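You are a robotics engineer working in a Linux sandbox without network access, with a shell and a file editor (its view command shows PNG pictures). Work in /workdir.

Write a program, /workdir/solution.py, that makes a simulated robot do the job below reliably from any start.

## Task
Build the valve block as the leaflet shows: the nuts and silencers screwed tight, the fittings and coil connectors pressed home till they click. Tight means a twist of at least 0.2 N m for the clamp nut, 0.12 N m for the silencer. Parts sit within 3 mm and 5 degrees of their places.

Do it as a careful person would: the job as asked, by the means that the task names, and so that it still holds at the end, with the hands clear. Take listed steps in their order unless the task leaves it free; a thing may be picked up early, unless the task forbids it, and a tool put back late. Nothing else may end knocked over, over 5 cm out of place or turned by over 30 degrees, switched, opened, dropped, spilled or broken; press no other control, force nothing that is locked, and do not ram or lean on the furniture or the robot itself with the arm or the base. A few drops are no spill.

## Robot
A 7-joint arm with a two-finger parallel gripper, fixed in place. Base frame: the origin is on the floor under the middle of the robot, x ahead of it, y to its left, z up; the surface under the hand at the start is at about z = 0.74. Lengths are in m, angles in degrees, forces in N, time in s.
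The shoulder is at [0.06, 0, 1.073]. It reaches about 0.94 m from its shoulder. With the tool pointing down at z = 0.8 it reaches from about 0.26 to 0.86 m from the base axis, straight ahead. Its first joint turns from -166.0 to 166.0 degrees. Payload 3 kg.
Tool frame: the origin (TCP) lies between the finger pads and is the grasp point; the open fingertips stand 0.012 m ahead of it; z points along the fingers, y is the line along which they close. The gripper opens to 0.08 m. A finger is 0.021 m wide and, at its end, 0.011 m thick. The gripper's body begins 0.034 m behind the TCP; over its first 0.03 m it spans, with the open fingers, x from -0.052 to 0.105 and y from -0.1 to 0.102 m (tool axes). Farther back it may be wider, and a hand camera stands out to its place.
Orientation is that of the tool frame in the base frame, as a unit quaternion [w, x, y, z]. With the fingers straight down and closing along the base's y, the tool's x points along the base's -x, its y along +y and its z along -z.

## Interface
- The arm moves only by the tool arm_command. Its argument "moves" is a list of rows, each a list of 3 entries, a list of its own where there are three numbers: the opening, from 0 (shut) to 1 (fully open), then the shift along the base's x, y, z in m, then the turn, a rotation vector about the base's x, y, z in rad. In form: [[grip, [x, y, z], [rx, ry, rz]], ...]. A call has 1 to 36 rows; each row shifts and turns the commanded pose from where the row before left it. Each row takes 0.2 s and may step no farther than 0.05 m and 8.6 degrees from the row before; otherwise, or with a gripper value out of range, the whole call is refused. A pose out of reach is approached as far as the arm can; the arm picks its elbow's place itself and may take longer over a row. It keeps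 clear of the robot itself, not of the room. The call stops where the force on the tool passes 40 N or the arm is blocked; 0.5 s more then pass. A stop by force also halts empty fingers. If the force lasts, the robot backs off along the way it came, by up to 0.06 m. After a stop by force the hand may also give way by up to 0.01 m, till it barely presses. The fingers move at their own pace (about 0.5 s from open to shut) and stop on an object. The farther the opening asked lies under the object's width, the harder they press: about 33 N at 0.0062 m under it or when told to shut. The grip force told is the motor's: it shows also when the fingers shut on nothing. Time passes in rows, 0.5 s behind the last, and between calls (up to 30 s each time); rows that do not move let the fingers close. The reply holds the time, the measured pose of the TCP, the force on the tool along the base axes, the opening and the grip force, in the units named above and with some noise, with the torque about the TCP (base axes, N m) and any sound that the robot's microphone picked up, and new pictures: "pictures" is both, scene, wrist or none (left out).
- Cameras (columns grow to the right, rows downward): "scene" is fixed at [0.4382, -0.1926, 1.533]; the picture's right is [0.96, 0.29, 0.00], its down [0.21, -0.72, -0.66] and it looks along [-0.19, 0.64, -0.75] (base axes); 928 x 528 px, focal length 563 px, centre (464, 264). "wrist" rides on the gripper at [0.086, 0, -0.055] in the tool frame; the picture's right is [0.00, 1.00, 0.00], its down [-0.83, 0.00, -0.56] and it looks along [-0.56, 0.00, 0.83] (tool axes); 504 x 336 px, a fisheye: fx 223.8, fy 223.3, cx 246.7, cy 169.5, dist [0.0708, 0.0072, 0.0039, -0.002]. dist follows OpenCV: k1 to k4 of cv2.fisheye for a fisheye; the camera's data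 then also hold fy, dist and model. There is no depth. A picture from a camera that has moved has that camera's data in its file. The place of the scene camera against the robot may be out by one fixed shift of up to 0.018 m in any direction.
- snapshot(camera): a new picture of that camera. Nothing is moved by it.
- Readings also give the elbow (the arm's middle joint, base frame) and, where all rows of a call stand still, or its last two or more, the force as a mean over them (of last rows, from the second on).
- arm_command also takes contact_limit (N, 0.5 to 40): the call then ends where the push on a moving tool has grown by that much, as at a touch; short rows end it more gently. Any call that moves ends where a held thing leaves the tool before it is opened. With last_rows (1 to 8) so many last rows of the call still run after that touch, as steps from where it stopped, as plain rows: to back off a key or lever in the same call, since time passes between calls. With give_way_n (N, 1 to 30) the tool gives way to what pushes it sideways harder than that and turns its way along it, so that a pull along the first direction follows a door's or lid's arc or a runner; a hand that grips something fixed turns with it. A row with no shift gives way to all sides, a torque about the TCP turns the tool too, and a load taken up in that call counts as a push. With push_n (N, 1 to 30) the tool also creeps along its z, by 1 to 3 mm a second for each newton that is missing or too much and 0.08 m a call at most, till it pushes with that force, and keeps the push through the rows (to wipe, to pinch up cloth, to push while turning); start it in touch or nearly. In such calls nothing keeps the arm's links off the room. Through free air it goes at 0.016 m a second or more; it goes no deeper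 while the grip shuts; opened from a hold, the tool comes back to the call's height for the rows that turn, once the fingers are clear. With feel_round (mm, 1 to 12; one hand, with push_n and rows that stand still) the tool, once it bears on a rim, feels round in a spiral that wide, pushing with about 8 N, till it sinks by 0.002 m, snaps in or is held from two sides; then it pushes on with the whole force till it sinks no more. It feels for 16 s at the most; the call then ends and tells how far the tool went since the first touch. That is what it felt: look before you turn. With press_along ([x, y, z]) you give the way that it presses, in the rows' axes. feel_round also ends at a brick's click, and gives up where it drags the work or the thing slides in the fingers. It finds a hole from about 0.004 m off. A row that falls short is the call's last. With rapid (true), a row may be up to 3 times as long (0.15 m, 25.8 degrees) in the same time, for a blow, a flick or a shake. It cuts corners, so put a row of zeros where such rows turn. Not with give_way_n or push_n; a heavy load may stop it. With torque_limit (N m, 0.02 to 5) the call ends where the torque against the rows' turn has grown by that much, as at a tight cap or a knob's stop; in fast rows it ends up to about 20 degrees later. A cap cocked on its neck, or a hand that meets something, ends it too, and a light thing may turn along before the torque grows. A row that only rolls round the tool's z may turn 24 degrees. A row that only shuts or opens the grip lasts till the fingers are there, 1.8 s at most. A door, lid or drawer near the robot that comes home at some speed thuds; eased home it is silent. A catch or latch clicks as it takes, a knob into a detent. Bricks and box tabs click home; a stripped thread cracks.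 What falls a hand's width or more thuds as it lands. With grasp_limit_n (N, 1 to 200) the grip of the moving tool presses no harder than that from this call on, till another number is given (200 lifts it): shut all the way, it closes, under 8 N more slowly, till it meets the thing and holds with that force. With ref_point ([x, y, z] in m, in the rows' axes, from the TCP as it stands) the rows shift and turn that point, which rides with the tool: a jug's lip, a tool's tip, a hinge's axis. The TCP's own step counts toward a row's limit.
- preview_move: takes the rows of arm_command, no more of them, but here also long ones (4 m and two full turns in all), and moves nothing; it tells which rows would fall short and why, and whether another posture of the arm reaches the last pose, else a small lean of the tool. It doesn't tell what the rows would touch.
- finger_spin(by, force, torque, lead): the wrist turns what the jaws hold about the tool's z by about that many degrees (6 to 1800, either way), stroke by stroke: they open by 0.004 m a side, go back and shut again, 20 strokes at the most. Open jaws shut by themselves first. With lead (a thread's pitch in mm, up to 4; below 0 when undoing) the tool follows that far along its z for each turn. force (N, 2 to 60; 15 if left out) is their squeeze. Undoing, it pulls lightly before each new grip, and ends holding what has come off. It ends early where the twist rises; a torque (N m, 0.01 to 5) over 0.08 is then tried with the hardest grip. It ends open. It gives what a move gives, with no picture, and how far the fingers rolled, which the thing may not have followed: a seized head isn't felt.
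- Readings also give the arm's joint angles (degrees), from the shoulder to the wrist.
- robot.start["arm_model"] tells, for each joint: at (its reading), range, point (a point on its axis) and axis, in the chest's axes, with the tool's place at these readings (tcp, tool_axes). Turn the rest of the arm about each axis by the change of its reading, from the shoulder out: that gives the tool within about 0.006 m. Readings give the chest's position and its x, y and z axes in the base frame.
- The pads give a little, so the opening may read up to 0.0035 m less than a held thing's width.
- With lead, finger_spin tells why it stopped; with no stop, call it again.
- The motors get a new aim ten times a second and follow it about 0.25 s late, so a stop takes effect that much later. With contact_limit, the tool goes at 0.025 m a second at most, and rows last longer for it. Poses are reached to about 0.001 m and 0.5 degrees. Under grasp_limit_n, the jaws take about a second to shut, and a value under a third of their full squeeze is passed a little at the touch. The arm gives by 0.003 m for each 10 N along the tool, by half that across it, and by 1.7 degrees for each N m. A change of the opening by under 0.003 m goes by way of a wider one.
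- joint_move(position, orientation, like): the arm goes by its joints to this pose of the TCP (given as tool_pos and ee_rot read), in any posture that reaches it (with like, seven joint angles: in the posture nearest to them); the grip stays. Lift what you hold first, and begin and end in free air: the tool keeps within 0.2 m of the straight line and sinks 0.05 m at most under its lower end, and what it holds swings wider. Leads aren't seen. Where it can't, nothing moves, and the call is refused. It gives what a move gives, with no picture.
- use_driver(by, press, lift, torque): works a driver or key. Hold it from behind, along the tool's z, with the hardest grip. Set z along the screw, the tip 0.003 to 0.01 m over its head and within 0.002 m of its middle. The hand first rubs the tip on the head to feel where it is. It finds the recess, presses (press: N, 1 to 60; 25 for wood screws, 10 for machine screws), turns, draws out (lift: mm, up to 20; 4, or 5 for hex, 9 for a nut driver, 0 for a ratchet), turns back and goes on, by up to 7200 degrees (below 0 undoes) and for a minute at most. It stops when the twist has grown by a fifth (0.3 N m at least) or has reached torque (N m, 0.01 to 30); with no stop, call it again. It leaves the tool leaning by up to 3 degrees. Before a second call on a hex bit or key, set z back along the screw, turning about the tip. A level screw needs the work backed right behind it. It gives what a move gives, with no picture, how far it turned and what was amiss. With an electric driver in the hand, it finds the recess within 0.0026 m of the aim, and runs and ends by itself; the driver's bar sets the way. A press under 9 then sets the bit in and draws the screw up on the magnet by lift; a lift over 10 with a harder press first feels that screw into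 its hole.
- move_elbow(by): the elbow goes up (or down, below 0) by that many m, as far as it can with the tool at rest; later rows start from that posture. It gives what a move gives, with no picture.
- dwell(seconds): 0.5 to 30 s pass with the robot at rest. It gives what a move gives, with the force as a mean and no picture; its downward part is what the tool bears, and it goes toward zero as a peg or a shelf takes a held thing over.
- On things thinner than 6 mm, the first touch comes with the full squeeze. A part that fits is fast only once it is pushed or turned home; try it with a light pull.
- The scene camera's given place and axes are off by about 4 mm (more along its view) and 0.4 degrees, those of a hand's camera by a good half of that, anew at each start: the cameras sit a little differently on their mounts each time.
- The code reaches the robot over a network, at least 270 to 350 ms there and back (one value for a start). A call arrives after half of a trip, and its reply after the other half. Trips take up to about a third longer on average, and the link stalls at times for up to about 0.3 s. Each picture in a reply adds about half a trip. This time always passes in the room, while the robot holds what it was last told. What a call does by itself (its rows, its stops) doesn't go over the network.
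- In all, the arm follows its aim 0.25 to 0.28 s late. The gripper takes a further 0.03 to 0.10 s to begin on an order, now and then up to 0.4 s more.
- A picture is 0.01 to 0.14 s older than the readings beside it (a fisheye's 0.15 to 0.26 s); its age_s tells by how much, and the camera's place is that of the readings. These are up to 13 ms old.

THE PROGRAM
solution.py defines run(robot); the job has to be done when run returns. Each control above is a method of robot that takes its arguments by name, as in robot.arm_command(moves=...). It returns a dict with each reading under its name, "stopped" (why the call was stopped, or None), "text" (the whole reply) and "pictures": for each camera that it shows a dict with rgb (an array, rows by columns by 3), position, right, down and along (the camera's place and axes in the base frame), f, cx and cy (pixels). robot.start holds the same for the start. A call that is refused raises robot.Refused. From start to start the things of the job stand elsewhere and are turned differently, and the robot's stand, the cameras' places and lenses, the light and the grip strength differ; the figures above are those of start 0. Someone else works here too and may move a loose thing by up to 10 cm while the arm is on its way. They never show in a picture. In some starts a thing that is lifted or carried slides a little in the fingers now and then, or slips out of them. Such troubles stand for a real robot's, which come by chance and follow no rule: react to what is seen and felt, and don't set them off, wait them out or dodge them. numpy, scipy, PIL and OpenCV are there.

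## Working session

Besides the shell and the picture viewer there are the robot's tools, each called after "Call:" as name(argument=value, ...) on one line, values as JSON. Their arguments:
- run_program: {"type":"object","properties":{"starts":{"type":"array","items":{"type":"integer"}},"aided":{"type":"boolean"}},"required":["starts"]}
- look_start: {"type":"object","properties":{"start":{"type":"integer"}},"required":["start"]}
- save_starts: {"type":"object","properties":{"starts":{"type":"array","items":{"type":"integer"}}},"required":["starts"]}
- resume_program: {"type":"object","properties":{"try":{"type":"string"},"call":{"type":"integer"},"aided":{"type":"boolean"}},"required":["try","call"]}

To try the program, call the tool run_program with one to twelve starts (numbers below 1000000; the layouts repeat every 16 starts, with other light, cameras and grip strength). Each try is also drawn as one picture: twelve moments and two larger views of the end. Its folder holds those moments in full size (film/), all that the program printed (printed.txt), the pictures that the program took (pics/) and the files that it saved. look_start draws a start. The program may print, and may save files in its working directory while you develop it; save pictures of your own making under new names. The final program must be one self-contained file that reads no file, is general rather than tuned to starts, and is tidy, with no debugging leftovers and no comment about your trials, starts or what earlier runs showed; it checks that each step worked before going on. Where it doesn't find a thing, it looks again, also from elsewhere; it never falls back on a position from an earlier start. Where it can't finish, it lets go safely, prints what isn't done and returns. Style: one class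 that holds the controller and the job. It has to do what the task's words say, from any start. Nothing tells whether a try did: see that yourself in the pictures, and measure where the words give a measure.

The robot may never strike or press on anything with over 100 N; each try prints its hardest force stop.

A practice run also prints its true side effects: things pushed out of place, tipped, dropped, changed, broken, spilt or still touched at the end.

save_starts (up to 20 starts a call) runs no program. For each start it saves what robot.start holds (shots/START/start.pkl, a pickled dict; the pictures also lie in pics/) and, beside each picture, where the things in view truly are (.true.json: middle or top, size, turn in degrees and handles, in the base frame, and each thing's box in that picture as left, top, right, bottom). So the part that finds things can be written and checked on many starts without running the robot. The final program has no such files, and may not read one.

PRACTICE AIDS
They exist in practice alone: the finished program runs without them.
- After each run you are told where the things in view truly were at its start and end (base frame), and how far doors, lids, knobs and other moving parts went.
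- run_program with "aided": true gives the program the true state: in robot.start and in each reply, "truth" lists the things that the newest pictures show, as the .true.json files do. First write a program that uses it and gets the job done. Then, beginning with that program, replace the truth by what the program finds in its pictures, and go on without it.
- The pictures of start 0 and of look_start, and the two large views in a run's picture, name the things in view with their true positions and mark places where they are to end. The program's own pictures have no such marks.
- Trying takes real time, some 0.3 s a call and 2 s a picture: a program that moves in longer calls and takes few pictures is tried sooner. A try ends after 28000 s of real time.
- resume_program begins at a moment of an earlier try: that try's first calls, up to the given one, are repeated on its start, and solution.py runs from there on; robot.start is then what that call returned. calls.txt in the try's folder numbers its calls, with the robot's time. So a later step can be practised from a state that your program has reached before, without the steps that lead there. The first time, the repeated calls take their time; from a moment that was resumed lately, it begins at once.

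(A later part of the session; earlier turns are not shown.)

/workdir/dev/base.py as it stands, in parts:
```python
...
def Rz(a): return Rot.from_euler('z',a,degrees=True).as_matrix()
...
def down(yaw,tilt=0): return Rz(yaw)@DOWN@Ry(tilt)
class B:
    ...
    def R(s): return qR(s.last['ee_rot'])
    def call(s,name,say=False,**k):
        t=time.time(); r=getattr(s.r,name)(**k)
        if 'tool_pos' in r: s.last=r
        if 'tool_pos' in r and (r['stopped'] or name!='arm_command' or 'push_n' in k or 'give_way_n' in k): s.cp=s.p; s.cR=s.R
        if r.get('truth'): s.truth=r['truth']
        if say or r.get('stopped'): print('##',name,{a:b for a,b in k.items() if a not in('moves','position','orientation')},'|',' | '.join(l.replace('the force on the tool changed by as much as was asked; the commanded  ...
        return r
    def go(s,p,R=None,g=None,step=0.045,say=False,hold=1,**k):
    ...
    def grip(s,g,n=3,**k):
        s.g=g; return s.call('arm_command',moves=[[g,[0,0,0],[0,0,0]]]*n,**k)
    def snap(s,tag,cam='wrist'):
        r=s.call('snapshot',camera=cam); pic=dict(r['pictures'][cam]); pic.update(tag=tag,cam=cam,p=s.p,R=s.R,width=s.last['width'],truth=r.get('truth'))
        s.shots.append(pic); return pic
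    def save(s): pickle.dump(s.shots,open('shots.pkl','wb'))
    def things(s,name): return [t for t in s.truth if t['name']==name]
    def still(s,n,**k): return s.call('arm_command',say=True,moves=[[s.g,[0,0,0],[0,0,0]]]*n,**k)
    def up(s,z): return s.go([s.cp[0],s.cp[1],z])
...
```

View /workdir/pics/s.png

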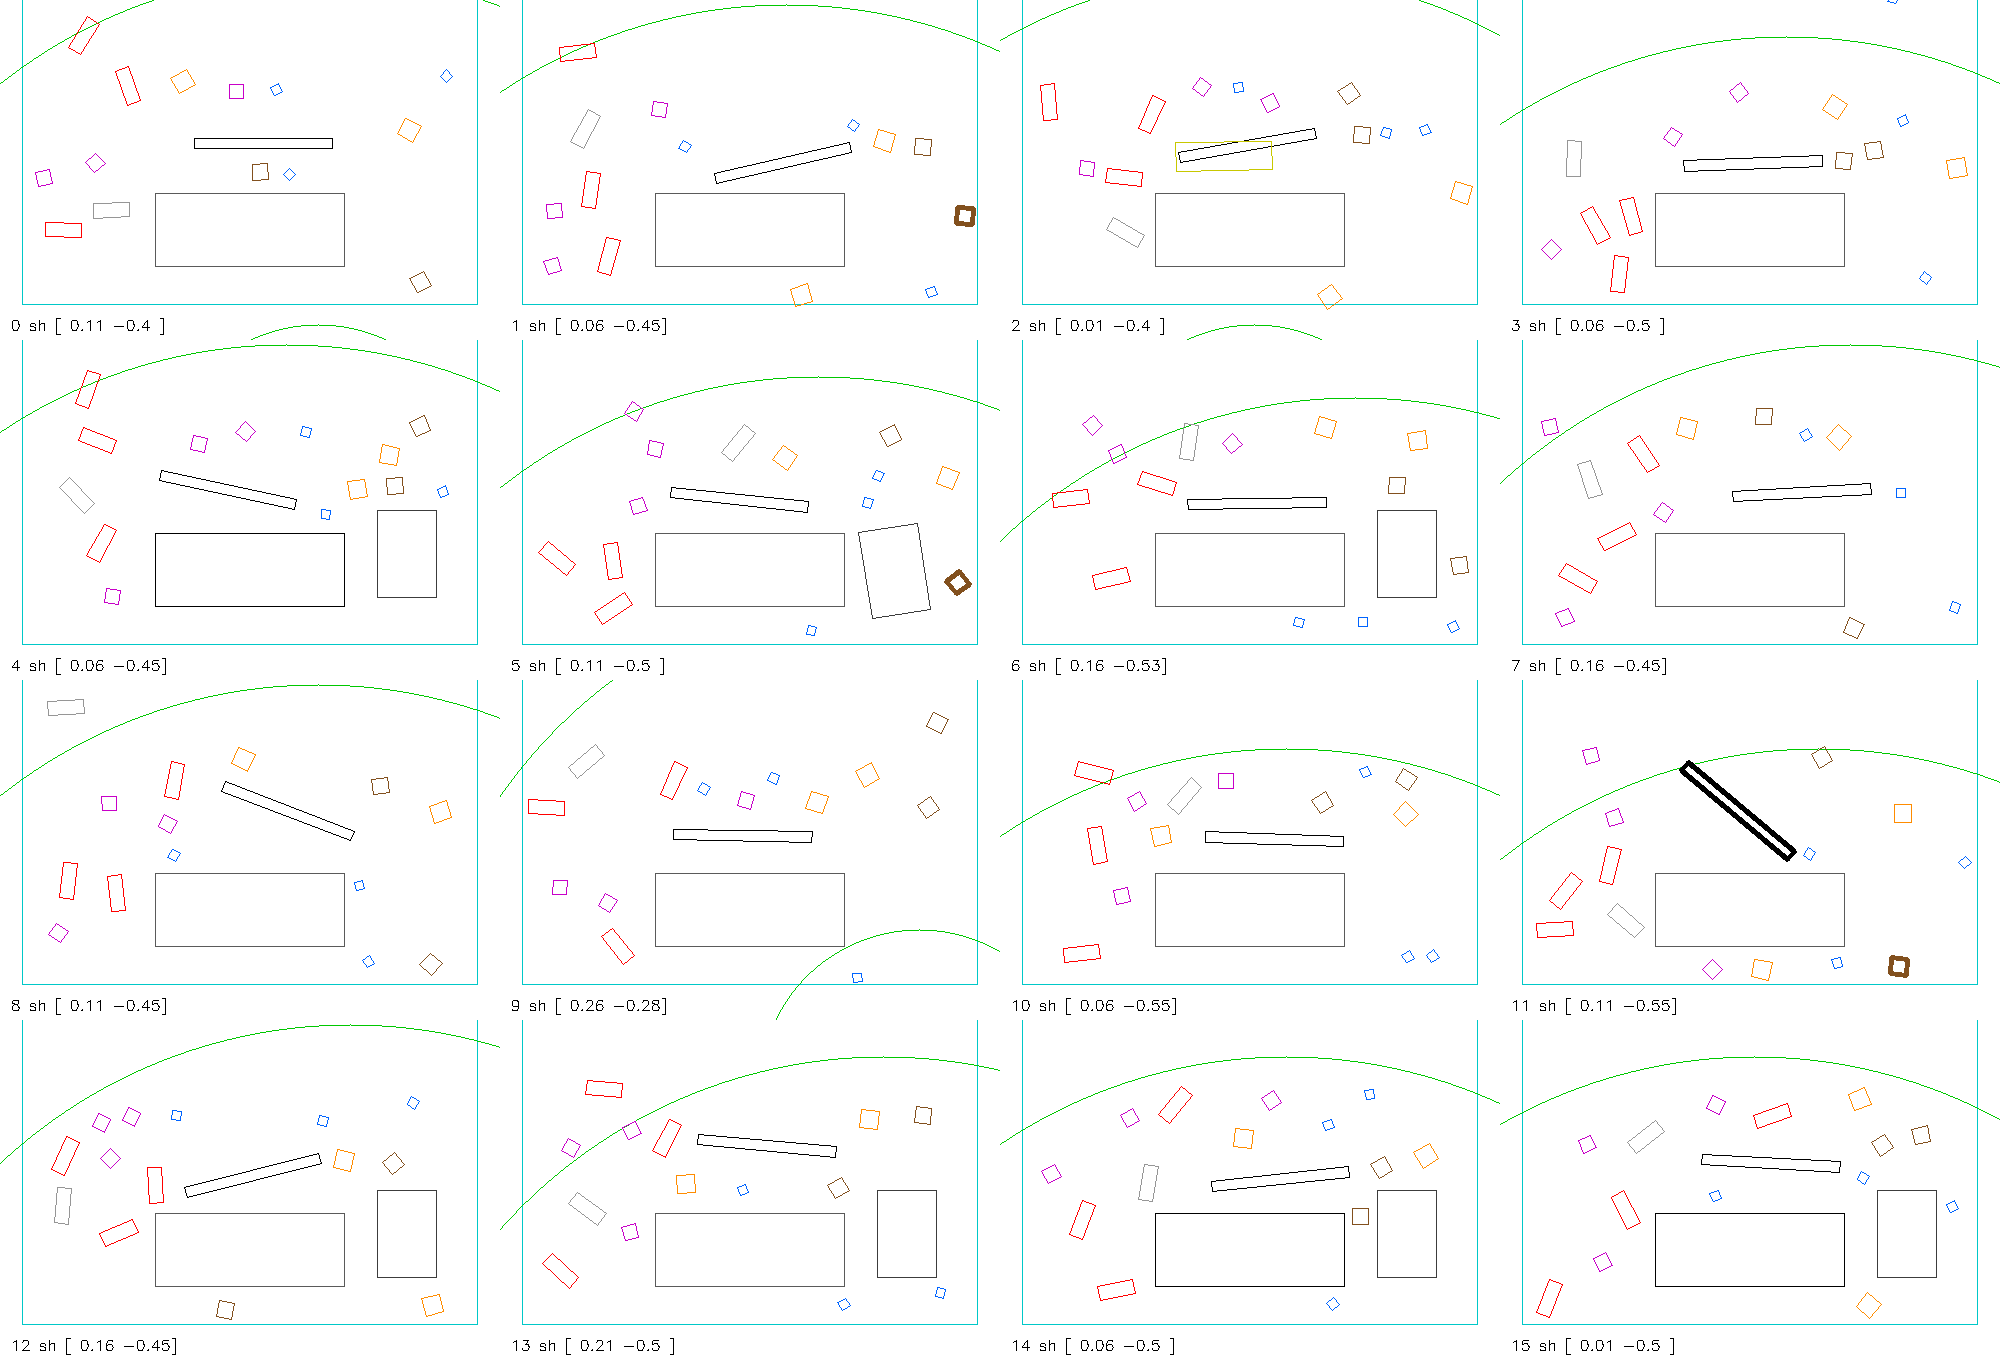

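```bash
cd /workdir; python3 -c "
import pickle
L=pickle.load(open('dev/layouts.pkl','rb'))
for t in L[1]['T']: print(t['name'],t['centre'],t['size'],t['yaw'],t['tilt'])
s=pickle.load(open('shots/17/start.pkl','rb'))
print(s['arm_model']); print(s['text'])
"; cat runs/008_start17/printed.txt | cut -c1-700
```

```text
solenoid valve [0.342, 0.744, 0.763] [0.022, 0.056, 0.047] 51.0 0
solenoid valve [0.204, 0.577, 0.763] [0.022, 0.056, 0.047] -53.0 0
blanking block [0.266, 0.65, 0.753] [0.022, 0.056, 0.026] -74.0 0
solenoid valve [0.151, 0.484, 0.763] [0.022, 0.056, 0.047] 119.0 0
clamp bar [0.447, 0.395, 0.754] [0.216, 0.016, 0.01] 148.0 5
clamp nut [0.583, 0.307, 0.748] [0.028, 0.028, 0.016] -152.0 0
clamp nut [0.321, 0.228, 0.748] [0.028, 0.028, 0.016] 152.0 0
silencer [0.589, 0.135, 0.752] [0.025, 0.025, 0.047] 41.0 91
silencer [0.619, 0.257, 0.763] [0.025, 0.025, 0.047] 42.0 0
push-in fitting [0.468, 0.088, 0.756] [0.014, 0.014, 0.032] 62.0 0
push-in fitting [0.356, 0.521, 0.756] [0.014, 0.014, 0.032] -77.0 0
push-in fitting [0.566, 0.358, 0.756] [0.014, 0.014, 0.032] -168.0 0
coil connector [0.078, 0.535, 0.753] [0.022, 0.022, 0.027] 62.0 0
coil connector [0.141, 0.594, 0.753] [0.022, 0.022, 0.027] 49.0 0
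coil connector [0.369, 0.59, 0.753] [0.022, 0.022, 0.027] -51.0 0
valve manifold [0.336, 0.357, 0.78] [0.296, 0.114, 0.081] -45.0 0
{'at': [60.66, -27.74, 31.06, 143.21, 15.78, 61.97, 81.18], 'range': [[-164.0, 164.0], [-99.0, 99.0], [-164.0, 164.0], [6.0, 174.0], [-164.0, 164.0], [-33.0, 179.0], [-209.0, 119.0]], 'point': [[0.06, 0.0, 0.0], [0.06, 0.0, 0.0], [-0.0121, -0.1282, 0.2797], [-0.0185, -0.0528, 0.3126], [0.0172, 0.3224, 0.2022], [0.0172, 0.3224, 0.2022], [0.0307, 0.4093, 0.0952]], 'axis': [[0.0, 0.0, 1.0], [-0.8718, 0.4899, 0.0], [-0.228, -0.4058, 0.8851], [-0.9705, 0.0216, -0.2401], [0.1357, 0.8722, -0.47], [-0.9881, 0.1538, 0.0], [0.0, 0.0, -1.0]], 'slides': [False, False, False, False, False, False, False], 'tcp': [0.0307, 0.4093, -0.0048], 'tool_axes': [[-1.0, 0.0004, 0.0], [0.0004, 1.0, 0.0], [0.0, 0.0, -1.0]]}
t: 0.0
tool_pos: [0.031, 0.4094, 1.0682]
ee_rot: [0.0, 0.0, 1.0, 0.0]
force: [0.4, 1.2, 1.2]
torque: [-0.02, 0.03, 0.0]
width: 0.0801
grasp_force: 0.0
joint angles: [60.7, -27.7, 31.1, 143.2, 15.8, 62.0, 81.2]
elbow: [-0.0199, -0.0546, 1.3859]
chest position: [-0.0001, -0.0001, 1.073]
chest axes: [[1.0, -0.0002, 0.0], [0.0002, 1.0, 0.0], [0.0, 0.0, 1.0]]
## joint_move {'like': [60, -10, 0, 145, 0, 45, 15]} | t: 4.6 | tool_pos: [0.4069, 0.2859, 0.9805] | force: [0.1, -0.2, 0.0] | torque: [0.04, 0.0, -0.01] | width: 0.0801 | grasp_force: 0.0
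## arm_command {} | t: 28.2 | tool_pos: [0.6191, 0.2564, 0.7677] | force: [-0.3, -0.1, 0.0] | mean force: [-0.15, 0.02, -0.07] | torque: [0.02, 0.02, -0.03] | width: 0.0235 | grasp_force: 29.2
## arm_command {'contact_limit': 4} | t: 36.2 | tool_pos: [0.4001, 0.2504, 0.7965] | force: [-0.5, 0.0, 0.4] | torque: [0.05, -0.05, 0.01] | width: 0.0232 | grasp_force: 28.0 | stopped in row 5: TOUCH
## arm_command {'push_n': 6} | t: 38.0 | tool_pos: [0.4004, 0.2504, 0.794] | force: [1.3, -4.0, 5.5] | mean force: [1.89, -2.46, 3.52] | torque: [0.01, -0.03, -0.01] | width: 0.0238 | grasp_force: 29.2
## finger_spin {'by': 1080, 'lead': 1.0, 'torque': 0.16} | t: 103.4 | tool_pos: [0.4008, 0.2503, 0.7938] | force: [0.3, 0.0, -0.2] | mean force: [-0.27, 0.34, 0.11] | torque: [-0.02, 0.02, 0.05] | width: 0.0376 | grasp_force: 0.1 | fingers rolled: 744.0 | strokes: 8
{'stopped': None, 't': 103.4, 'tool_pos': [0.4008, 0.2503, 0.7938], 'ee_rot': [0.003, -0.125, 0.992, 0.005], 'force': [0.3, 0.0, -0.2], 'mean force': [-0.27, 0.34, 0.11], 'torque': [-0.02, 0.02, 0.05], 'width': 0.0376, 'grasp_force': 0.1, 'joint angles': [35.3, 15.7, 0.9, 151.1, 0.2, 12.6, 21.6], 'elbow': [0.1949, 0.0954, 1.3552], 'chest position': [-0.0001, -0.0001, 1.073], 'chest axes': [[1.0, 0.0, 0.0], [0.0, 1.0, 0.0], [0.0, 0.0, 1.0]], 'fingers rolled': 744.0, 'strokes': 8}
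## finger_spin {'by': 1080, 'lead': 1.0, 'torque': 0.16} | t: 115.3 | tool_pos: [0.4019, 0.2503, 0.7945] | force: [1.3, -0.2, 2.1] | mean force: [-0.4, -0.29, 1.68] | torque: [0.12, -0.02, 0.01] | width: 0.0376 | grasp_force: 0.0 | fingers rolled: 2.0 | strokes: 2 | stopped: the twist at the wrist rose to the torque asked for
{'stopped': 'the twist at the wrist rose to the torque asked for', 't': 115.3, 'tool_pos': [0.4019, 0.2503, 0.7945], 'ee_rot': [0.005, -0.072, 0.997, 0.008], 'force': [1.3, -0.2, 2.1], 'mean force': [-0.4, -0.29, 1.68], 'torque': [0.12, -0.02, 0.01], 'width': 0.0376, 'grasp_force': 0.0, 'joint angles': [36.1, 15.6, 0.3, 151.2, 1.8, 12.2, 26.4], 'elbow': [0.1923, 0.0995, 1.3551], 'chest position': [-0.0001, -0.0001, 1.073], 'chest axes': [[1.0, 0.0, 0.0], [0.0, 1.0, 0.0], [0.0, 0.0, 1.0]], 'fingers rolled': 2.0, 'strokes': 2}
[{'name': 'silencer', 'centre': [0.589, 0.135, 0.752], 'size': [0.025, 0.025, 0.047], 'yaw': 41.0, 'tilt': 91, 'foot_top_z': [0.735, 0.77]}, {'name': 'silencer', 'centre': [0.401, 0.25, 0.788], 'size': [0.025, 0.025, 0.047], 'yaw': -5.0, 'tilt': 0, 'foot_top_z': [0.764, 0.811]}]
## arm_command {} | t: 127.1 | tool_pos: [0.4671, 0.0888, 0.7662] | force: [-0.1, 0.2, -0.5] | mean force: [0.3, 0.26, 0.16] | torque: [0.0, 0.01, 0.03] | width: 0.0125 | grasp_force: 29.0
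## arm_command {'contact_limit': 4} | t: 135.9 | tool_pos: [0.349, 0.295, 0.7872] | force: [1.1, -0.2, -1.8] | torque: [-0.03, 0.0, 0.0] | width: 0.0125 | grasp_force: 29.2 | heard: snap | stopped in row 8: TOUCH
## arm_command {'push_n': 5} | t: 137.7 | tool_pos: [0.349, 0.295, 0.7872] | force: [-1.6, -0.9, 6.1] | mean force: [-0.87, -1.31, 4.95] | torque: [-0.02, 0.06, 0.01] | width: 0.0127 | grasp_force: 29.1
## arm_command {'push_n': 10} | t: 139.6 | tool_pos: [0.3491, 0.2951, 0.7872] | force: [-2.1, -2.8, 12.1] | mean force: [-1.59, -2.14, 9.62] | torque: [-0.06, 0.03, 0.0] | width: 0.0128 | grasp_force: 28.9
## arm_command {'push_n': 15} | t: 141.4 | tool_pos: [0.3491, 0.2951, 0.7872] | force: [-3.4, -2.3, 14.5] | mean force: [-2.83, -3.34, 14.06] | torque: [-0.04, 0.03, 0.01] | width: 0.0128 | grasp_force: 28.2
## arm_command {'push_n': 20} | t: 143.2 | tool_pos: [0.3498, 0.2952, 0.786] | force: [-0.2, -0.1, 15.0] | mean force: [-2.79, -2.87, 17.13] | torque: [-0.06, 0.03, 0.0] | width: 0.0128 | grasp_force: 28.9
## arm_command {'push_n': 25} | t: 145.1 | tool_pos: [0.3501, 0.2956, 0.7831] | force: [-4.0, -2.3, 24.4] | mean force: [-3.12, -2.53, 21.69] | torque: [0.02, 0.07, -0.03] | width: 0.0131 | grasp_force: 29.1
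[{'name': 'push-in fitting', 'centre': [0.349, 0.295, 0.778], 'size': [0.014, 0.014, 0.032], 'yaw': 59.0, 'tilt': 0, 'foot_top_z': [0.762, 0.794]}, {'name': 'push-in fitting', 'centre': [0.356, 0.521, 0.756], 'size': [0.014, 0.014, 0.032], 'yaw': -77.0, 'tilt': 0, 'foot_top_z': [0.74, 0.772]}, {'name': 'push-in fitting', 'centre': [0.566, 0.358, 0.756], 'size': [0.014, 0.014, 0.032], 'yaw': -168.0, 'tilt': 0, 'foot_top_z': [0.74, 0.772]}]
SHORT ['chest position: [-0.0001, -0.0001, 1.073]', 'chest axes: [[1.0, 0.0, 0.0], [0.0, 1.0, 0.0], [0.0, 0.0, 1.0]]'] [ 0.     -0.0021 -0.0088]
```

```bash
cd /workdir; python3 - <<'E'
s=open('dev/base.py').read()
s+='''    def to(s,p,yaw,g=None,tilt=0):
        q=s.last['joint angles']; R=s.cR; y0=np.degrees(np.arctan2(-R[0,1],R[1,1]))
        az=np.degrees(np.arctan2(s.cp[1],s.cp[0]-0.06)); y0+=360*round((az-q[6]-y0)/360)
        az1=np.degrees(np.arctan2(p[1],p[0]-0.06)); y1=yaw+360*round((az1+45-yaw)/360)
        n=int(abs(y1-y0)//120)+1; p0=s.cp.copy()
        for k in range(1,n+1): s.go(p0+(np.array(p)-p0)*k/n,down(y0+(y1-y0)*k/n,tilt),g=g,hold=int(k==n))
        assert np.linalg.norm(s.p-p)<0.012,(s.p,p)
    def pick(s,c,h,yaw,w,z=0.88):
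        s.up(max(z,s.cp[2])); s.to([c[0],c[1],z],yaw,g=w/0.08); s.go([c[0],c[1],0.74+h+0.03]); s.go([c[0],c[1],0.74+h],contact_limit=5); s.grip(0,1,say=True); s.up(z)
    def roll(s,deg,step=6,**k):
        n=int(abs(deg)/step); r=s.call('arm_command',say=True,moves=[[s.g,[0,0,0],[0,0,np.radians(deg/n)]]]*n+[[s.g,[0,0,0],[0,0,0]]]*2,**k); s.cp=s.p; s.cR=s.R; print('   yaw',np.degrees(np.arctan2(-s.R[0,1],s.R[1,1])).round(1)); return r
    def tell(s,name,near):
        s.snap(name); print('   ',name,[(t['centre'],t['yaw'],t['tilt']) for t in s.things(name) if np.linalg.norm(np.subtract(t['centre'][:2],near[:2]))<0.03])
'''
open('dev/base.py','w').write(s)
E
cat > dev/e2.py <<'E'
def run(robot):
    b=B(robot); H=0.7712
    M=np.array([0.33555,0.35691,0]); A=Rz(-45); W=lambda x,y,z: M+A@np.array([x,y,z])
    def put(p,yaw,h,tag,depth,pushes=(6,12),z=0.88):
        b.to([p[0],p[1],z],yaw); b.up(h+depth+0.004); b.snap(tag+' over')
        b.go([p[0],p[1],h-0.004],contact_limit=4,step=0.003,say=True)
        for F in pushes: b.still(4,push_n=F)
        print('   above seat %.1f'%((b.p[2]-h)*1000))
    def leave(w,name):
        b.cp=b.p; b.go(b.p+[0,0,0.0005]); b.grip(w/0.08); b.tell(name,b.p); b.up(0.88)
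    b.up(0.88)
    print('--- silencer torque')
    p=W(0.1213,-0.0294,0); b.to([p[0],p[1],0.88],45,g=0.5); b.up(0.791); b.tell('silencer',p); b.grip(0,1)
    b.roll(-30,step=2,torque_limit=0.14); b.still(4); b.tell('silencer',p); b.grip(0.5); b.up(0.88)
    print('--- blank reversed')
    p=W(0.018,0.016,0); b.pick(p,H+0.024-0.74,-45,0.072); b.snap('blank held')
    put(p,135,H+0.024,'blank rev',0.008); b.tell('blanking block',p)
    if b.p[2]>H+0.027:
        b.up(0.88); put(p,-45,H+0.024,'blank',0.008)
    leave(0.066,'blanking block')
    print('--- blue')
    b.pick([0.342,0.744],0.022,141,0.075)
    put(W(-0.054,0.016,0),-45,H+0.022,'valve2',0.008); leave(0.066,'solenoid valve')
    print('--- bar')
    c=np.array([0.447,0.395,0])+Rz(-32)@[0.012,0,0]
    b.to([c[0],c[1],0.88],-32,g=0.5); b.up(0.81); b.tell('clamp bar',c)
    b.pick(c,0.022,-32,0.036); b.still(5); b.tell('clamp bar',c)
    put(W(0.012,0.010,0),-45,H+0.026+0.013,'bar',0.026); b.tell('clamp bar',b.p)
    leave(0.024,'clamp bar')
    b.save()
E
cat dev/base.py dev/e2.py > solution.py
```

```text
(no output)
```

Call:
resume_program(try="009_start17", call=106, aided=true)

```text
start 17: the program crashed; ended at 307 s after 31 calls; force stops 1, the hardest at 40 N; side effects: none; picture: runs/010_start17/film.png
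truly, at the start (base frame, m): solenoid valve middle [0.342, 0.744, 0.763], turned 51.0 degrees; solenoid valve middle [0.204, 0.577, 0.763], turned -53.0 degrees; blanking block middle [0.266, 0.65, 0.753], turned -74.0 degrees; solenoid valve middle [0.151, 0.484, 0.763], turned 119.0 degrees; clamp bar middle [0.447, 0.395, 0.754], turned 148.0 degrees; clamp nut middle [0.583, 0.307, 0.748], turned -152.0 degrees; clamp nut middle [0.321, 0.228, 0.748], turned 152.0 degrees; silencer middle [0.589, 0.135, 0.752], turned 41.0 degrees; silencer middle [0.619, 0.257, 0.763], turned 42.0 degrees; push-in fitting middle [0.468, 0.088, 0.756], turned 62.0 degrees; push-in fitting middle [0.356, 0.521, 0.756], turned -77.0 degrees; push-in fitting middle [0.566, 0.358, 0.756], turned -168.0 degrees; coil connector middle [0.078, 0.535, 0.753], turned 62.0 degrees; coil connector middle [0.141, 0.594, 0.753], turned 49.0 degrees; coil connector middle [0.369, 0.59, 0.753], turned -51.0 degrees; valve manifold middle [0.336, 0.357, 0.78], turned -45.0 degrees
truly, at the end (base frame, m): solenoid valve middle [0.342, 0.744, 0.763], turned 51.0 degrees; solenoid valve middle [0.334, 0.382, 0.794], turned -45.0 degrees; blanking block middle [0.359, 0.356, 0.784], turned 135.0 degrees; solenoid valve middle [0.407, 0.307, 0.782], turned 137.0 degrees; clamp bar middle [0.447, 0.395, 0.754], turned 148.0 degrees; clamp nut middle [0.583, 0.307, 0.748], turned -152.0 degrees; clamp nut middle [0.321, 0.228, 0.748], turned 152.0 degrees; silencer middle [0.589, 0.135, 0.752], turned 41.0 degrees; silencer middle [0.401, 0.25, 0.787], turned -100.0 degrees; push-in fitting middle [0.349, 0.295, 0.778], turned 55.0 degrees; push-in fitting middle [0.356, 0.521, 0.756], turned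 -77.0 degrees; push-in fitting middle [0.566, 0.358, 0.756], turned -168.0 degrees; coil connector middle [0.078, 0.535, 0.753], turned 62.0 degrees; coil connector middle [0.141, 0.594, 0.753], turned 49.0 degrees; coil connector middle [0.369, 0.59, 0.753], turned -51.0 degrees; leaflet middle [0.596, 0.613, 0.873], turned -46.0 degrees
2.07, 7.74] | torque: [-0.08, 0.0, -0.05] | width: 0.0235 | grasp_force: 29.0
    silencer [([0.401, 0.25, 0.787], -100.0, 0)]
--- blank reversed
## arm_command {} | t: 280.8 | tool_pos: [0.358, 0.3563, 0.7926] | force: [0.4, -0.1, -0.1] | mean force: [0.19, 0.21, 0.17] | torque: [-0.02, 0.04, 0.02] | width: 0.0553 | grasp_force: 29.1
SHORT ['chest axes: [[1.0, 0.0, 0.0], [0.0, 1.0, 0.0], [0.0, 0.0, 1.0]]', 'stops so far: 1, the hardest at 40 N'] [ 0.00130837 -0.00019579 -0.0038    ]
## arm_command {'contact_limit': 4} | t: 293.3 | tool_pos: [0.3599, 0.3552, 0.7969] | force: [0.7, -0.3, -1.0] | torque: [0.01, -0.04, -0.03] | width: 0.0553 | grasp_force: 28.5 | stopped in row 5: TOUCH
## arm_command {'push_n': 6} | t: 294.9 | tool_pos: [0.3598, 0.3553, 0.7924] | force: [3.1, -3.3, 0.8] | mean force: [3.14, -2.76, 0.6] | torque: [-0.04, -0.04, 0.01] | width: 0.0553 | grasp_force: 28.9
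## arm_command {'push_n': 12} | t: 296.6 | tool_pos: [0.3599, 0.3553, 0.7923] | force: [1.1, -4.9, 9.6] | mean force: [0.69, -5.03, 9.49] | torque: [0.04, 0.02, 0.08] | width: 0.0553 | grasp_force: 28.9
   above seat -2.9
    blanking block [([0.359, 0.356, 0.784], 135.0, 0)]
    blanking block [([0.359, 0.356, 0.784], 135.0, 0)]
SHORT ['chest axes: [[1.0, -0.0001, 0.0], [0.0001, 1.0, 0.0], [0.0, 0.0, 1.0]]', 'stops so far: 1, the hardest at 40 N'] [-0.0009  0.001  -0.0042]
--- blue
## arm_command {} | t: 306.5 | tool_pos: [0.3438, 0.7313, 0.8801] | force: [0.5, 0.1, -0.2] | torque: [0.03, -0.02, 0.0] | width: 0.0756 | grasp_force: 0.1 | the forearm leant on something, up to 31 N | stopped in row 10: the arm was blocked; the commanded pose is now the measured one
Traceback (most recent call last):
  File "solution.py", line 81, in run
    b.pick([0.342,0.744],0.022,141,0.075)
    ~~~~~~^^^^^^^^^^^^^^^^^^^^^^^^^^^^^^^
  File "solution.py", line 55, in pick
    s.up(max(z,s.cp[2])); s.to([c[0],c[1],z],yaw,g=w/0.08); s.go([c[0],c[1],0.74+h+0.03]); s.go([c[0],c[1],0.74+h],contact_limit=5); s.grip(0,1,say=True); s.up(z)
                          ~~~~^^^^^^^^^^^^^^^^^^^^^^^^^^^^
  File "solution.py", line 53, in to
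    assert np.linalg.norm(s.p-p)<0.012,(s.p,p)
           ^^^^^^^^^^^^^^^^^^^^^^^^^^^
AssertionError: (array([0.3438, 0.7313, 0.8801]), [0.342, 0.744, 0.88])
```

```bash
cd /workdir; cat runs/010_start17/printed.txt | cut -c1-420 | head -20; ls runs/010_start17 runs/010_start17/pics runs/010_start17/film
```

```text
--- silencer torque
SHORT ['chest axes: [[1.0, 0.0, 0.0], [0.0, 1.0, 0.0], [0.0, 0.0, 1.0]]', 'stops so far: 1, the hardest at 40 N'] [-0.00103311 -0.00074901 -0.0039    ]
    silencer [([0.401, 0.25, 0.787], -70.0, 0)]
## arm_command {'torque_limit': 0.14} | t: 265.7 | tool_pos: [0.3992, 0.2502, 0.7935] | force: [-2.6, -1.7, 7.1] | mean force: [-3.22, -1.69, 7.71] | torque: [-0.01, -0.06, 0.05] | width: 0.0235 | grasp_force: 28.7
   yaw 14.7
## arm_command {} | t: 267.3 | tool_pos: [0.3992, 0.2502, 0.7935] | force: [-3.6, -1.7, 6.9] | mean force: [-3.16, -2.07, 7.74] | torque: [-0.08, 0.0, -0.05] | width: 0.0235 | grasp_force: 29.0
    silencer [([0.401, 0.25, 0.787], -100.0, 0)]
--- blank reversed
## arm_command {} | t: 280.8 | tool_pos: [0.358, 0.3563, 0.7926] | force: [0.4, -0.1, -0.1] | mean force: [0.19, 0.21, 0.17] | torque: [-0.02, 0.04, 0.02] | width: 0.0553 | grasp_force: 29.1
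SHORT ['chest axes: [[1.0, 0.0, 0.0], [0.0, 1.0, 0.0], [0.0, 0.0, 1.0]]', 'stops so far: 1, the hardest at 40 N'] [ 0.00130837 -0.00019579 -0.0038    ]
## arm_command {'contact_limit': 4} | t: 293.3 | tool_pos: [0.3599, 0.3552, 0.7969] | force: [0.7, -0.3, -1.0] | torque: [0.01, -0.04, -0.03] | width: 0.0553 | grasp_force: 28.5 | stopped in row 5: TOUCH
## arm_command {'push_n': 6} | t: 294.9 | tool_pos: [0.3598, 0.3553, 0.7924] | force: [3.1, -3.3, 0.8] | mean force: [3.14, -2.76, 0.6] | torque: [-0.04, -0.04, 0.01] | width: 0.0553 | grasp_force: 28.9
## arm_command {'push_n': 12} | t: 296.6 | tool_pos: [0.3599, 0.3553, 0.7923] | force: [1.1, -4.9, 9.6] | mean force: [0.69, -5.03, 9.49] | torque: [0.04, 0.02, 0.08] | width: 0.0553 | grasp_force: 28.9
   above seat -2.9
    blanking block [([0.359, 0.356, 0.784], 135.0, 0)]
    blanking block [([0.359, 0.356, 0.784], 135.0, 0)]
SHORT ['chest axes: [[1.0, -0.0001, 0.0], [0.0001, 1.0, 0.0], [0.0, 0.0, 1.0]]', 'stops so far: 1, the hardest at 40 N'] [-0.0009  0.001  -0.0042]
--- blue
## arm_command {} | t: 306.5 | tool_pos: [0.3438, 0.7313, 0.8801] | force: [0.5, 0.1, -0.2] | torque: [0.03, -0.02, 0.0] | width: 0.0756 | grasp_force: 0.1 | the forearm leant on something, up to 31 N | stopped in row 10: the arm was blocked; the commanded pose is now the measured one
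Traceback (most recent call last):
runs/010_start17:
calls.txt
film
film.png
pics
printed.txt
solution.py

runs/010_start17/film:
00_157s.png
01_167s.png
02_176s.png
03_186s.png
04_199s.png
05_212s.png
06_237s.png
07_250s.png
08_266s.png
09_281s.png
10_297s.png
11_307s.png

runs/010_start17/pics:
128_wrist.json
128_wrist.png
132_wrist.json
132_wrist.png
137_wrist.json
137_wrist.png
147_wrist.json
147_wrist.png
151_wrist.json
151_wrist.png
156_wrist.json
156_wrist.png
159_wrist.json
159_wrist.png
```

View /workdir/runs/010_start17/film.png

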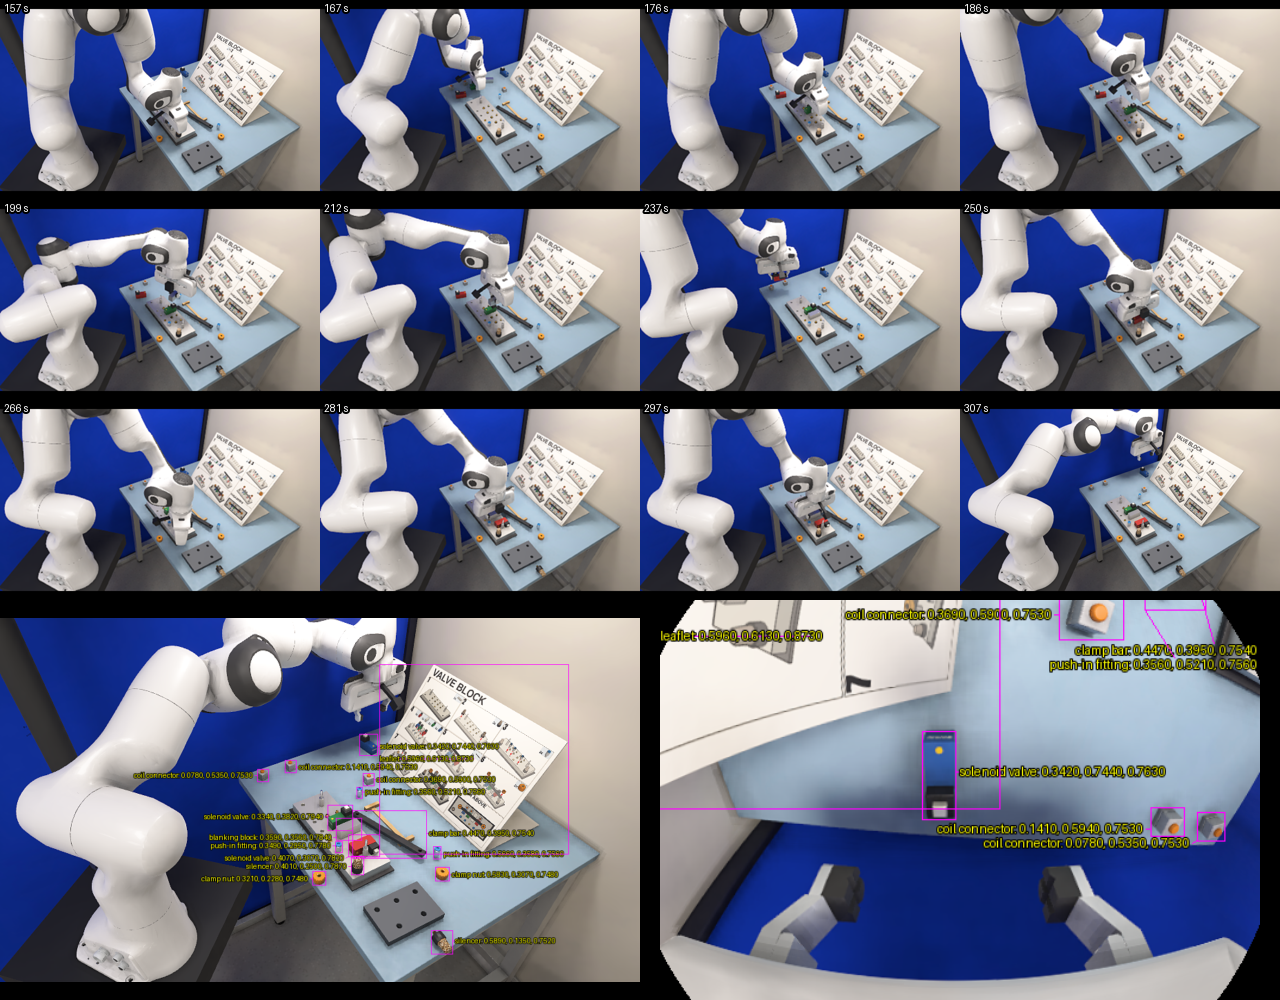

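```bash
cd /workdir; python3 -c "
import cv2,glob,numpy as np
f=sorted(glob.glob('runs/010_start17/pics/*.png'))
ims=[cv2.imread(x) for x in f]
for im,x in zip(ims,f): cv2.putText(im,x[-13:],(30,20),0,.6,(0,255,255),2)
ims+= [ims[0]*0]*(9-len(ims))
cv2.imwrite('pics/s.png',np.vstack([np.hstack(ims[k:k+3]) for k in (0,3,6)]))
"; cat runs/010_start17/calls.txt | tail -36 | tr '\n' ';'
```

```text
102 247.4 s arm_command;103 249.1 s arm_command;104 250.3 s arm_command;105 252.7 s arm_command;106 253.0 s snapshot;107 254.6 s arm_command;108 258.1 s arm_command;109 259.7 s arm_command;110 260.0 s snapshot;111 261.4 s arm_command;112 265.7 s arm_command;113 267.3 s arm_command;114 267.7 s snapshot;115 269.9 s arm_command;116 271.5 s arm_command;117 272.7 s arm_command;118 275.4 s arm_command;119 276.8 s arm_command;120 279.1 s arm_command;121 280.8 s arm_command;122 282.3 s arm_command;123 282.6 s snapshot;124 286.0 s arm_command;125 289.4 s arm_command;126 290.9 s arm_command;127 291.2 s snapshot;128 293.3 s arm_command;129 294.9 s arm_command;130 296.6 s arm_command;131 296.9 s snapshot;132 298.3 s arm_command;133 300.4 s arm_command;134 300.7 s snapshot;135 302.3 s arm_command;136 303.6 s arm_command;137 306.5 s arm_command;
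```

View /workdir/pics/s.png

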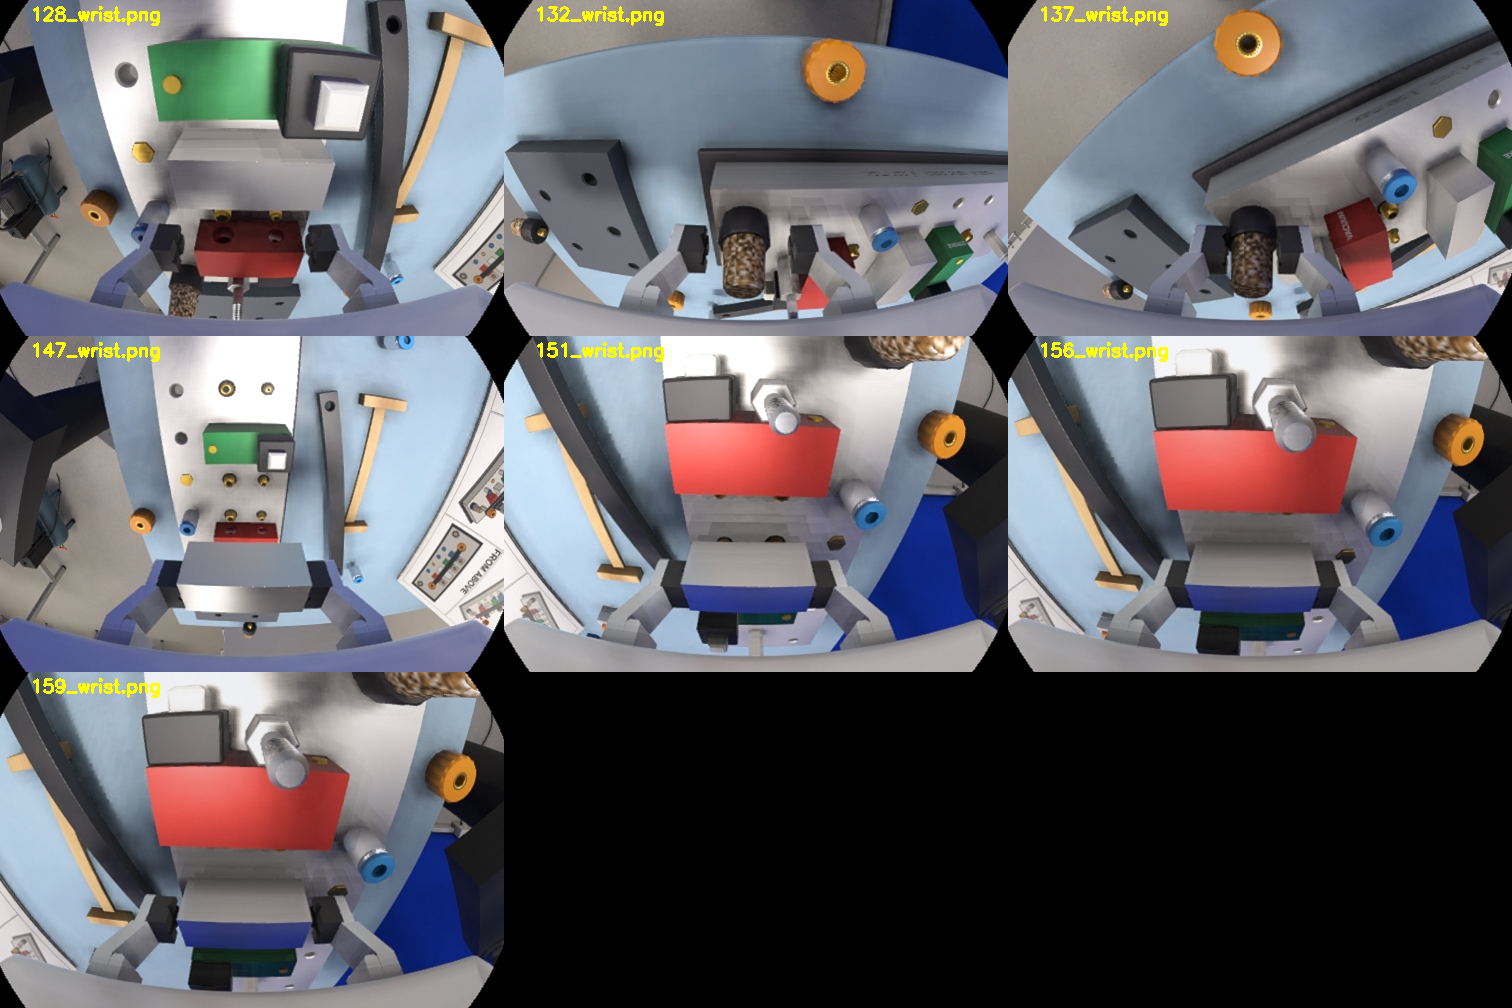

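```bash
cd /workdir; python3 -c "
import pickle
L=pickle.load(open('dev/layouts.pkl','rb'))
print(L[15]['M'],L[15]['yaw'])
for t in L[15]['T']: print(t['name'],t['centre'],t['size'],t['yaw'],t['tilt'])
s=pickle.load(open('shots/15/start.pkl','rb')); print(s['text'])
"; cat runs/010_start17/pics/128_wrist.json
```

```text
[0.40708117 0.35656349] -45.0
solenoid valve [0.314, 0.538, 0.763] [0.022, 0.056, 0.047] -17.0 0
solenoid valve [0.132, 0.525, 0.763] [0.022, 0.056, 0.047] 113.0 0
blanking block [0.417, 0.596, 0.753] [0.022, 0.056, 0.026] -96.0 0
solenoid valve [0.58, 0.48, 0.763] [0.022, 0.056, 0.047] -116.0 0
clamp bar [0.526, 0.429, 0.757] [0.216, 0.016, 0.01] -48.0 0
clamp nut [0.695, 0.402, 0.748] [0.028, 0.028, 0.016] 67.0 0
clamp nut [0.477, 0.164, 0.748] [0.028, 0.028, 0.016] -85.0 0
silencer [0.723, 0.294, 0.763] [0.025, 0.025, 0.047] 58.0 0
silencer [0.669, 0.326, 0.763] [0.025, 0.025, 0.047] -102.0 0
push-in fitting [0.612, 0.311, 0.756] [0.014, 0.014, 0.032] 104.0 0
push-in fitting [0.679, 0.181, 0.756] [0.014, 0.014, 0.032] 160.0 0
push-in fitting [0.429, 0.454, 0.756] [0.014, 0.014, 0.032] 158.0 0
coil connector [0.231, 0.506, 0.753] [0.022, 0.022, 0.027] -109.0 0
coil connector [0.344, 0.653, 0.753] [0.022, 0.022, 0.027] 69.0 0
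coil connector [0.53, 0.554, 0.753] [0.022, 0.022, 0.027] -70.0 0
parts holder [0.598, 0.201, 0.748] [0.092, 0.136, 0.017] -45.0 0
t: 0.0
tool_pos: [0.3978, 0.1015, 1.0793]
ee_rot: [0.0, 0.0, 1.0, 0.0]
force: [0.1, 0.2, -1.4]
torque: [-0.01, 0.0, 0.01]
width: 0.0798
grasp_force: 0.0
joint angles: [21.3, -35.7, -4.1, 151.2, -2.7, 64.5, 19.1]
elbow: [-0.0477, -0.0472, 1.3766]
chest position: [-0.0, -0.0, 1.073]
chest axes: [[1.0, -0.0002, 0.0], [0.0002, 1.0, 0.0], [0.0, 0.0, 1.0]]
{"position": [0.3228, 0.3887, 0.8545], "right": [0.7077, 0.7065, -0.0009], "down": [0.5832, -0.5835, 0.5652], "along": [0.3988, -0.4005, -0.825], "f": 223.8, "cx": 246.7, "cy": 169.5, "fy": 223.3, "dist": [0.0708, 0.0072, 0.0039, -0.002], "model": "fisheye", "age_s": 0.219}
```

```bash
cd /workdir; cat > dev/e2.py <<'E'
def run(robot):
    b=B(robot); H=0.7712
    b.to([0.42,0.33,0.98],45); b.snap('m'); print(b.things('valve manifold'))
    M=np.array(b.things('valve manifold')[0]['centre'])*[1,1,0]; A=Rz(-45); W=lambda x,y,z: M+A@np.array([x,y,z])
    def put(p,yaw,h,tag,depth,pushes=(6,12),z=0.88):
        b.to([p[0],p[1],z],yaw); b.up(h+depth+0.004); b.snap(tag+' over')
        b.go([p[0],p[1],h-0.004],contact_limit=4,step=0.003,say=True)
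        for F in pushes: r=b.still(4,push_n=F)
        print('   above seat %.1f'%((b.p[2]-h)*1000))
    def leave(w,name):
        b.cp=b.p; b.go(b.p+[0,0,0.002]); b.grip(w/0.08,say=True); b.tell(name,b.p); b.up(0.88); b.cp=b.p
    print('--- valves')
    b.pick([0.314,0.538],0.022,-17,0.075); put(W(-0.054,0.016,0),-45,H+0.022,'valve',0.008); leave(0.07,'solenoid valve')
    b.pick([0.58,0.48],0.022,64,0.075); put(W(0.054,0.016,0),135,H+0.022,'valve',0.008); leave(0.07,'solenoid valve')
    print('--- bar')
    c=np.array([0.526,0.429,0])+Rz(-48)@[0.008,0,0]
    b.to([c[0],c[1],0.88],-48,g=0.5); b.up(0.81); b.tell('clamp bar',c)
    b.pick(c,0.025,-48,0.036); b.still(5); b.tell('clamp bar',c)
    put(W(0.008,0.010,0),-45,H+0.026+0.013,'bar',0.026); b.tell('clamp bar',b.p)
    leave(0.026,'clamp bar')
    print('--- nut')
    b.pick([0.695,0.402],0.015,45,0.05); b.tell('clamp nut',b.p)
    p=W(0.096,0.010,0); put(p,-70,0.8075+0.015,'nut',0.015,pushes=(4,)); b.tell('clamp nut',p)
    b.save()
E
cat dev/base.py dev/e2.py > solution.py
```

```text
(no output)
```

Call:
run_program(starts=[15], aided=true)

```text
start 15: the program ran to its end; ended at 112 s after 70 calls; force stops 0; side effects: vb nut is still touched; picture: runs/011_start15/film.png
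truly, at the start (base frame, m): solenoid valve middle [0.314, 0.538, 0.763], turned -17.0 degrees; solenoid valve middle [0.132, 0.525, 0.763], turned 113.0 degrees; blanking block middle [0.417, 0.596, 0.753], turned -96.0 degrees; solenoid valve middle [0.58, 0.48, 0.763], turned -116.0 degrees; clamp bar middle [0.526, 0.429, 0.757], turned -48.0 degrees; clamp nut middle [0.695, 0.402, 0.748], turned 67.0 degrees; clamp nut middle [0.477, 0.164, 0.748], turned -85.0 degrees; silencer middle [0.723, 0.294, 0.763], turned 58.0 degrees; silencer middle [0.669, 0.326, 0.763], turned -102.0 degrees; push-in fitting middle [0.612, 0.311, 0.756], turned 104.0 degrees; push-in fitting middle [0.679, 0.181, 0.756], turned 160.0 degrees; push-in fitting middle [0.429, 0.454, 0.756], turned 158.0 degrees; coil connector middle [0.231, 0.506, 0.753], turned -109.0 degrees; coil connector middle [0.344, 0.653, 0.753], turned 69.0 degrees; coil connector middle [0.53, 0.554, 0.753], turned -70.0 degrees; parts holder middle [0.598, 0.201, 0.748], turned -45.0 degrees
truly, at the end (base frame, m): solenoid valve middle [0.38, 0.407, 0.794], turned -45.0 degrees; solenoid valve middle [0.132, 0.525, 0.763], turned 113.0 degrees; solenoid valve middle [0.456, 0.33, 0.794], turned -45.0 degrees; clamp bar middle [0.526, 0.429, 0.757], turned -48.0 degrees; clamp nut middle [0.482, 0.295, 0.828], turned -49.0 degrees; clamp nut middle [0.477, 0.164, 0.748], turned -85.0 degrees; silencer middle [0.723, 0.294, 0.763], turned 58.0 degrees; silencer middle [0.669, 0.326, 0.763], turned -102.0 degrees; push-in fitting middle [0.612, 0.311, 0.756], turned 104.0 degrees; push-in fitting middle [0.679, 0.181, 0.756], turned 160.0 degrees; push-in fitting middle [0.429, 0.454, 0.756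], turned 158.0 degrees; coil connector middle [0.231, 0.506, 0.753], turned -109.0 degrees; valve manifold middle [0.407, 0.357, 0.78], turned -45.0 degrees; wooden rest middle [0.526, 0.429, 0.746], turned -48.0 degrees; parts holder middle [0.598, 0.201, 0.748], turned -45.0 degrees; leaflet middle [0.685, 0.615, 0.873], turned -45.0 degrees
| tool_pos: [0.5321, 0.4242, 0.7834] | force: [-0.3, 0.3, 0.5] | mean force: [-0.21, -0.16, 0.33] | torque: [-0.01, 0.01, 0.0] | width: 0.0 | grasp_force: 21.9
SHORT ['chest position: [-0.0, -0.0, 1.073]', 'chest axes: [[1.0, 0.0, 0.0], [0.0, 1.0, 0.0], [0.0, 0.0, 1.0]]'] [0.0005 0.001  0.0039]
## arm_command {} | t: 74.3 | tool_pos: [0.5326, 0.4252, 0.8839] | force: [0.2, 0.4, 0.2] | mean force: [0.01, 0.12, 0.15] | torque: [-0.04, -0.01, 0.01] | width: 0.0 | grasp_force: 21.7
    clamp bar [([0.526, 0.429, 0.757], -48.0, 0)]
## arm_command {'contact_limit': 4} | t: 81.6 | tool_pos: [0.4193, 0.3575, 0.8058] | force: [0.2, 0.7, -1.4] | torque: [0.0, -0.01, -0.05] | width: 0.0 | grasp_force: 21.7
## arm_command {'push_n': 6} | t: 83.2 | tool_pos: [0.4191, 0.3572, 0.7961] | force: [-1.0, -0.5, 0.4] | mean force: [-0.04, 0.13, -0.26] | torque: [-0.01, 0.01, -0.05] | width: 0.0 | grasp_force: 21.9
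## arm_command {'push_n': 12} | t: 84.9 | tool_pos: [0.4191, 0.3575, 0.79] | force: [-3.5, -2.7, 13.5] | mean force: [-2.67, -2.3, 9.44] | torque: [-0.15, 0.05, -0.02] | width: 0.0 | grasp_force: 22.0
   above seat -20.2
    clamp bar []
## arm_command {} | t: 88.6 | tool_pos: [0.4191, 0.3573, 0.7902] | force: [-0.2, -0.2, 0.5] | mean force: [-0.64, -0.55, 1.56] | torque: [0.01, 0.02, -0.01] | width: 0.0259 | grasp_force: 0.0
    clamp bar []
SHORT ['chest position: [-0.0, -0.0, 1.073]', 'chest axes: [[1.0, 0.0, 0.0], [0.0, 1.0, 0.0], [0.0, 0.0, 1.0]]'] [ 0.0006 -0.0014 -0.005 ]
--- nut
## arm_command {} | t: 100.3 | tool_pos: [0.6952, 0.4044, 0.7541] | force: [0.3, 0.5, 0.1] | mean force: [0.1, 0.19, -0.11] | torque: [0.01, 0.0, 0.01] | width: 0.0268 | grasp_force: 28.5
SHORT ['chest position: [-0.0, -0.0, 1.073]', 'chest axes: [[1.0, 0.0, 0.0], [0.0, 1.0, 0.0], [0.0, 0.0, 1.0]]'] [-0.0018  0.0047 -0.0041]
    clamp nut [([0.692, 0.406, 0.87], 66.0, 0)]
SHORT ['chest position: [-0.0, -0.0, 1.073]', 'chest axes: [[1.0, 0.0, 0.0], [0.0, 1.0, 0.0], [0.0, 0.0, 1.0]]'] [-0.00065332 -0.00408882  0.0057    ]
## arm_command {'contact_limit': 4} | t: 109.8 | tool_pos: [0.4825, 0.2921, 0.8348] | force: [-0.2, 0.1, 0.2] | torque: [-0.01, 0.0, -0.02] | width: 0.0268 | grasp_force: 28.0 | stopped in row 4: TOUCH
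## arm_command {'push_n': 4} | t: 111.4 | tool_pos: [0.4826, 0.2934, 0.8339] | force: [-1.0, 2.8, 2.6] | mean force: [-0.34, 0.52, 2.31] | torque: [0.04, -0.01, 0.0] | width: 0.0268 | grasp_force: 27.8
   above seat 11.4
    clamp nut [([0.482, 0.295, 0.828], -49.0, 1)]
```

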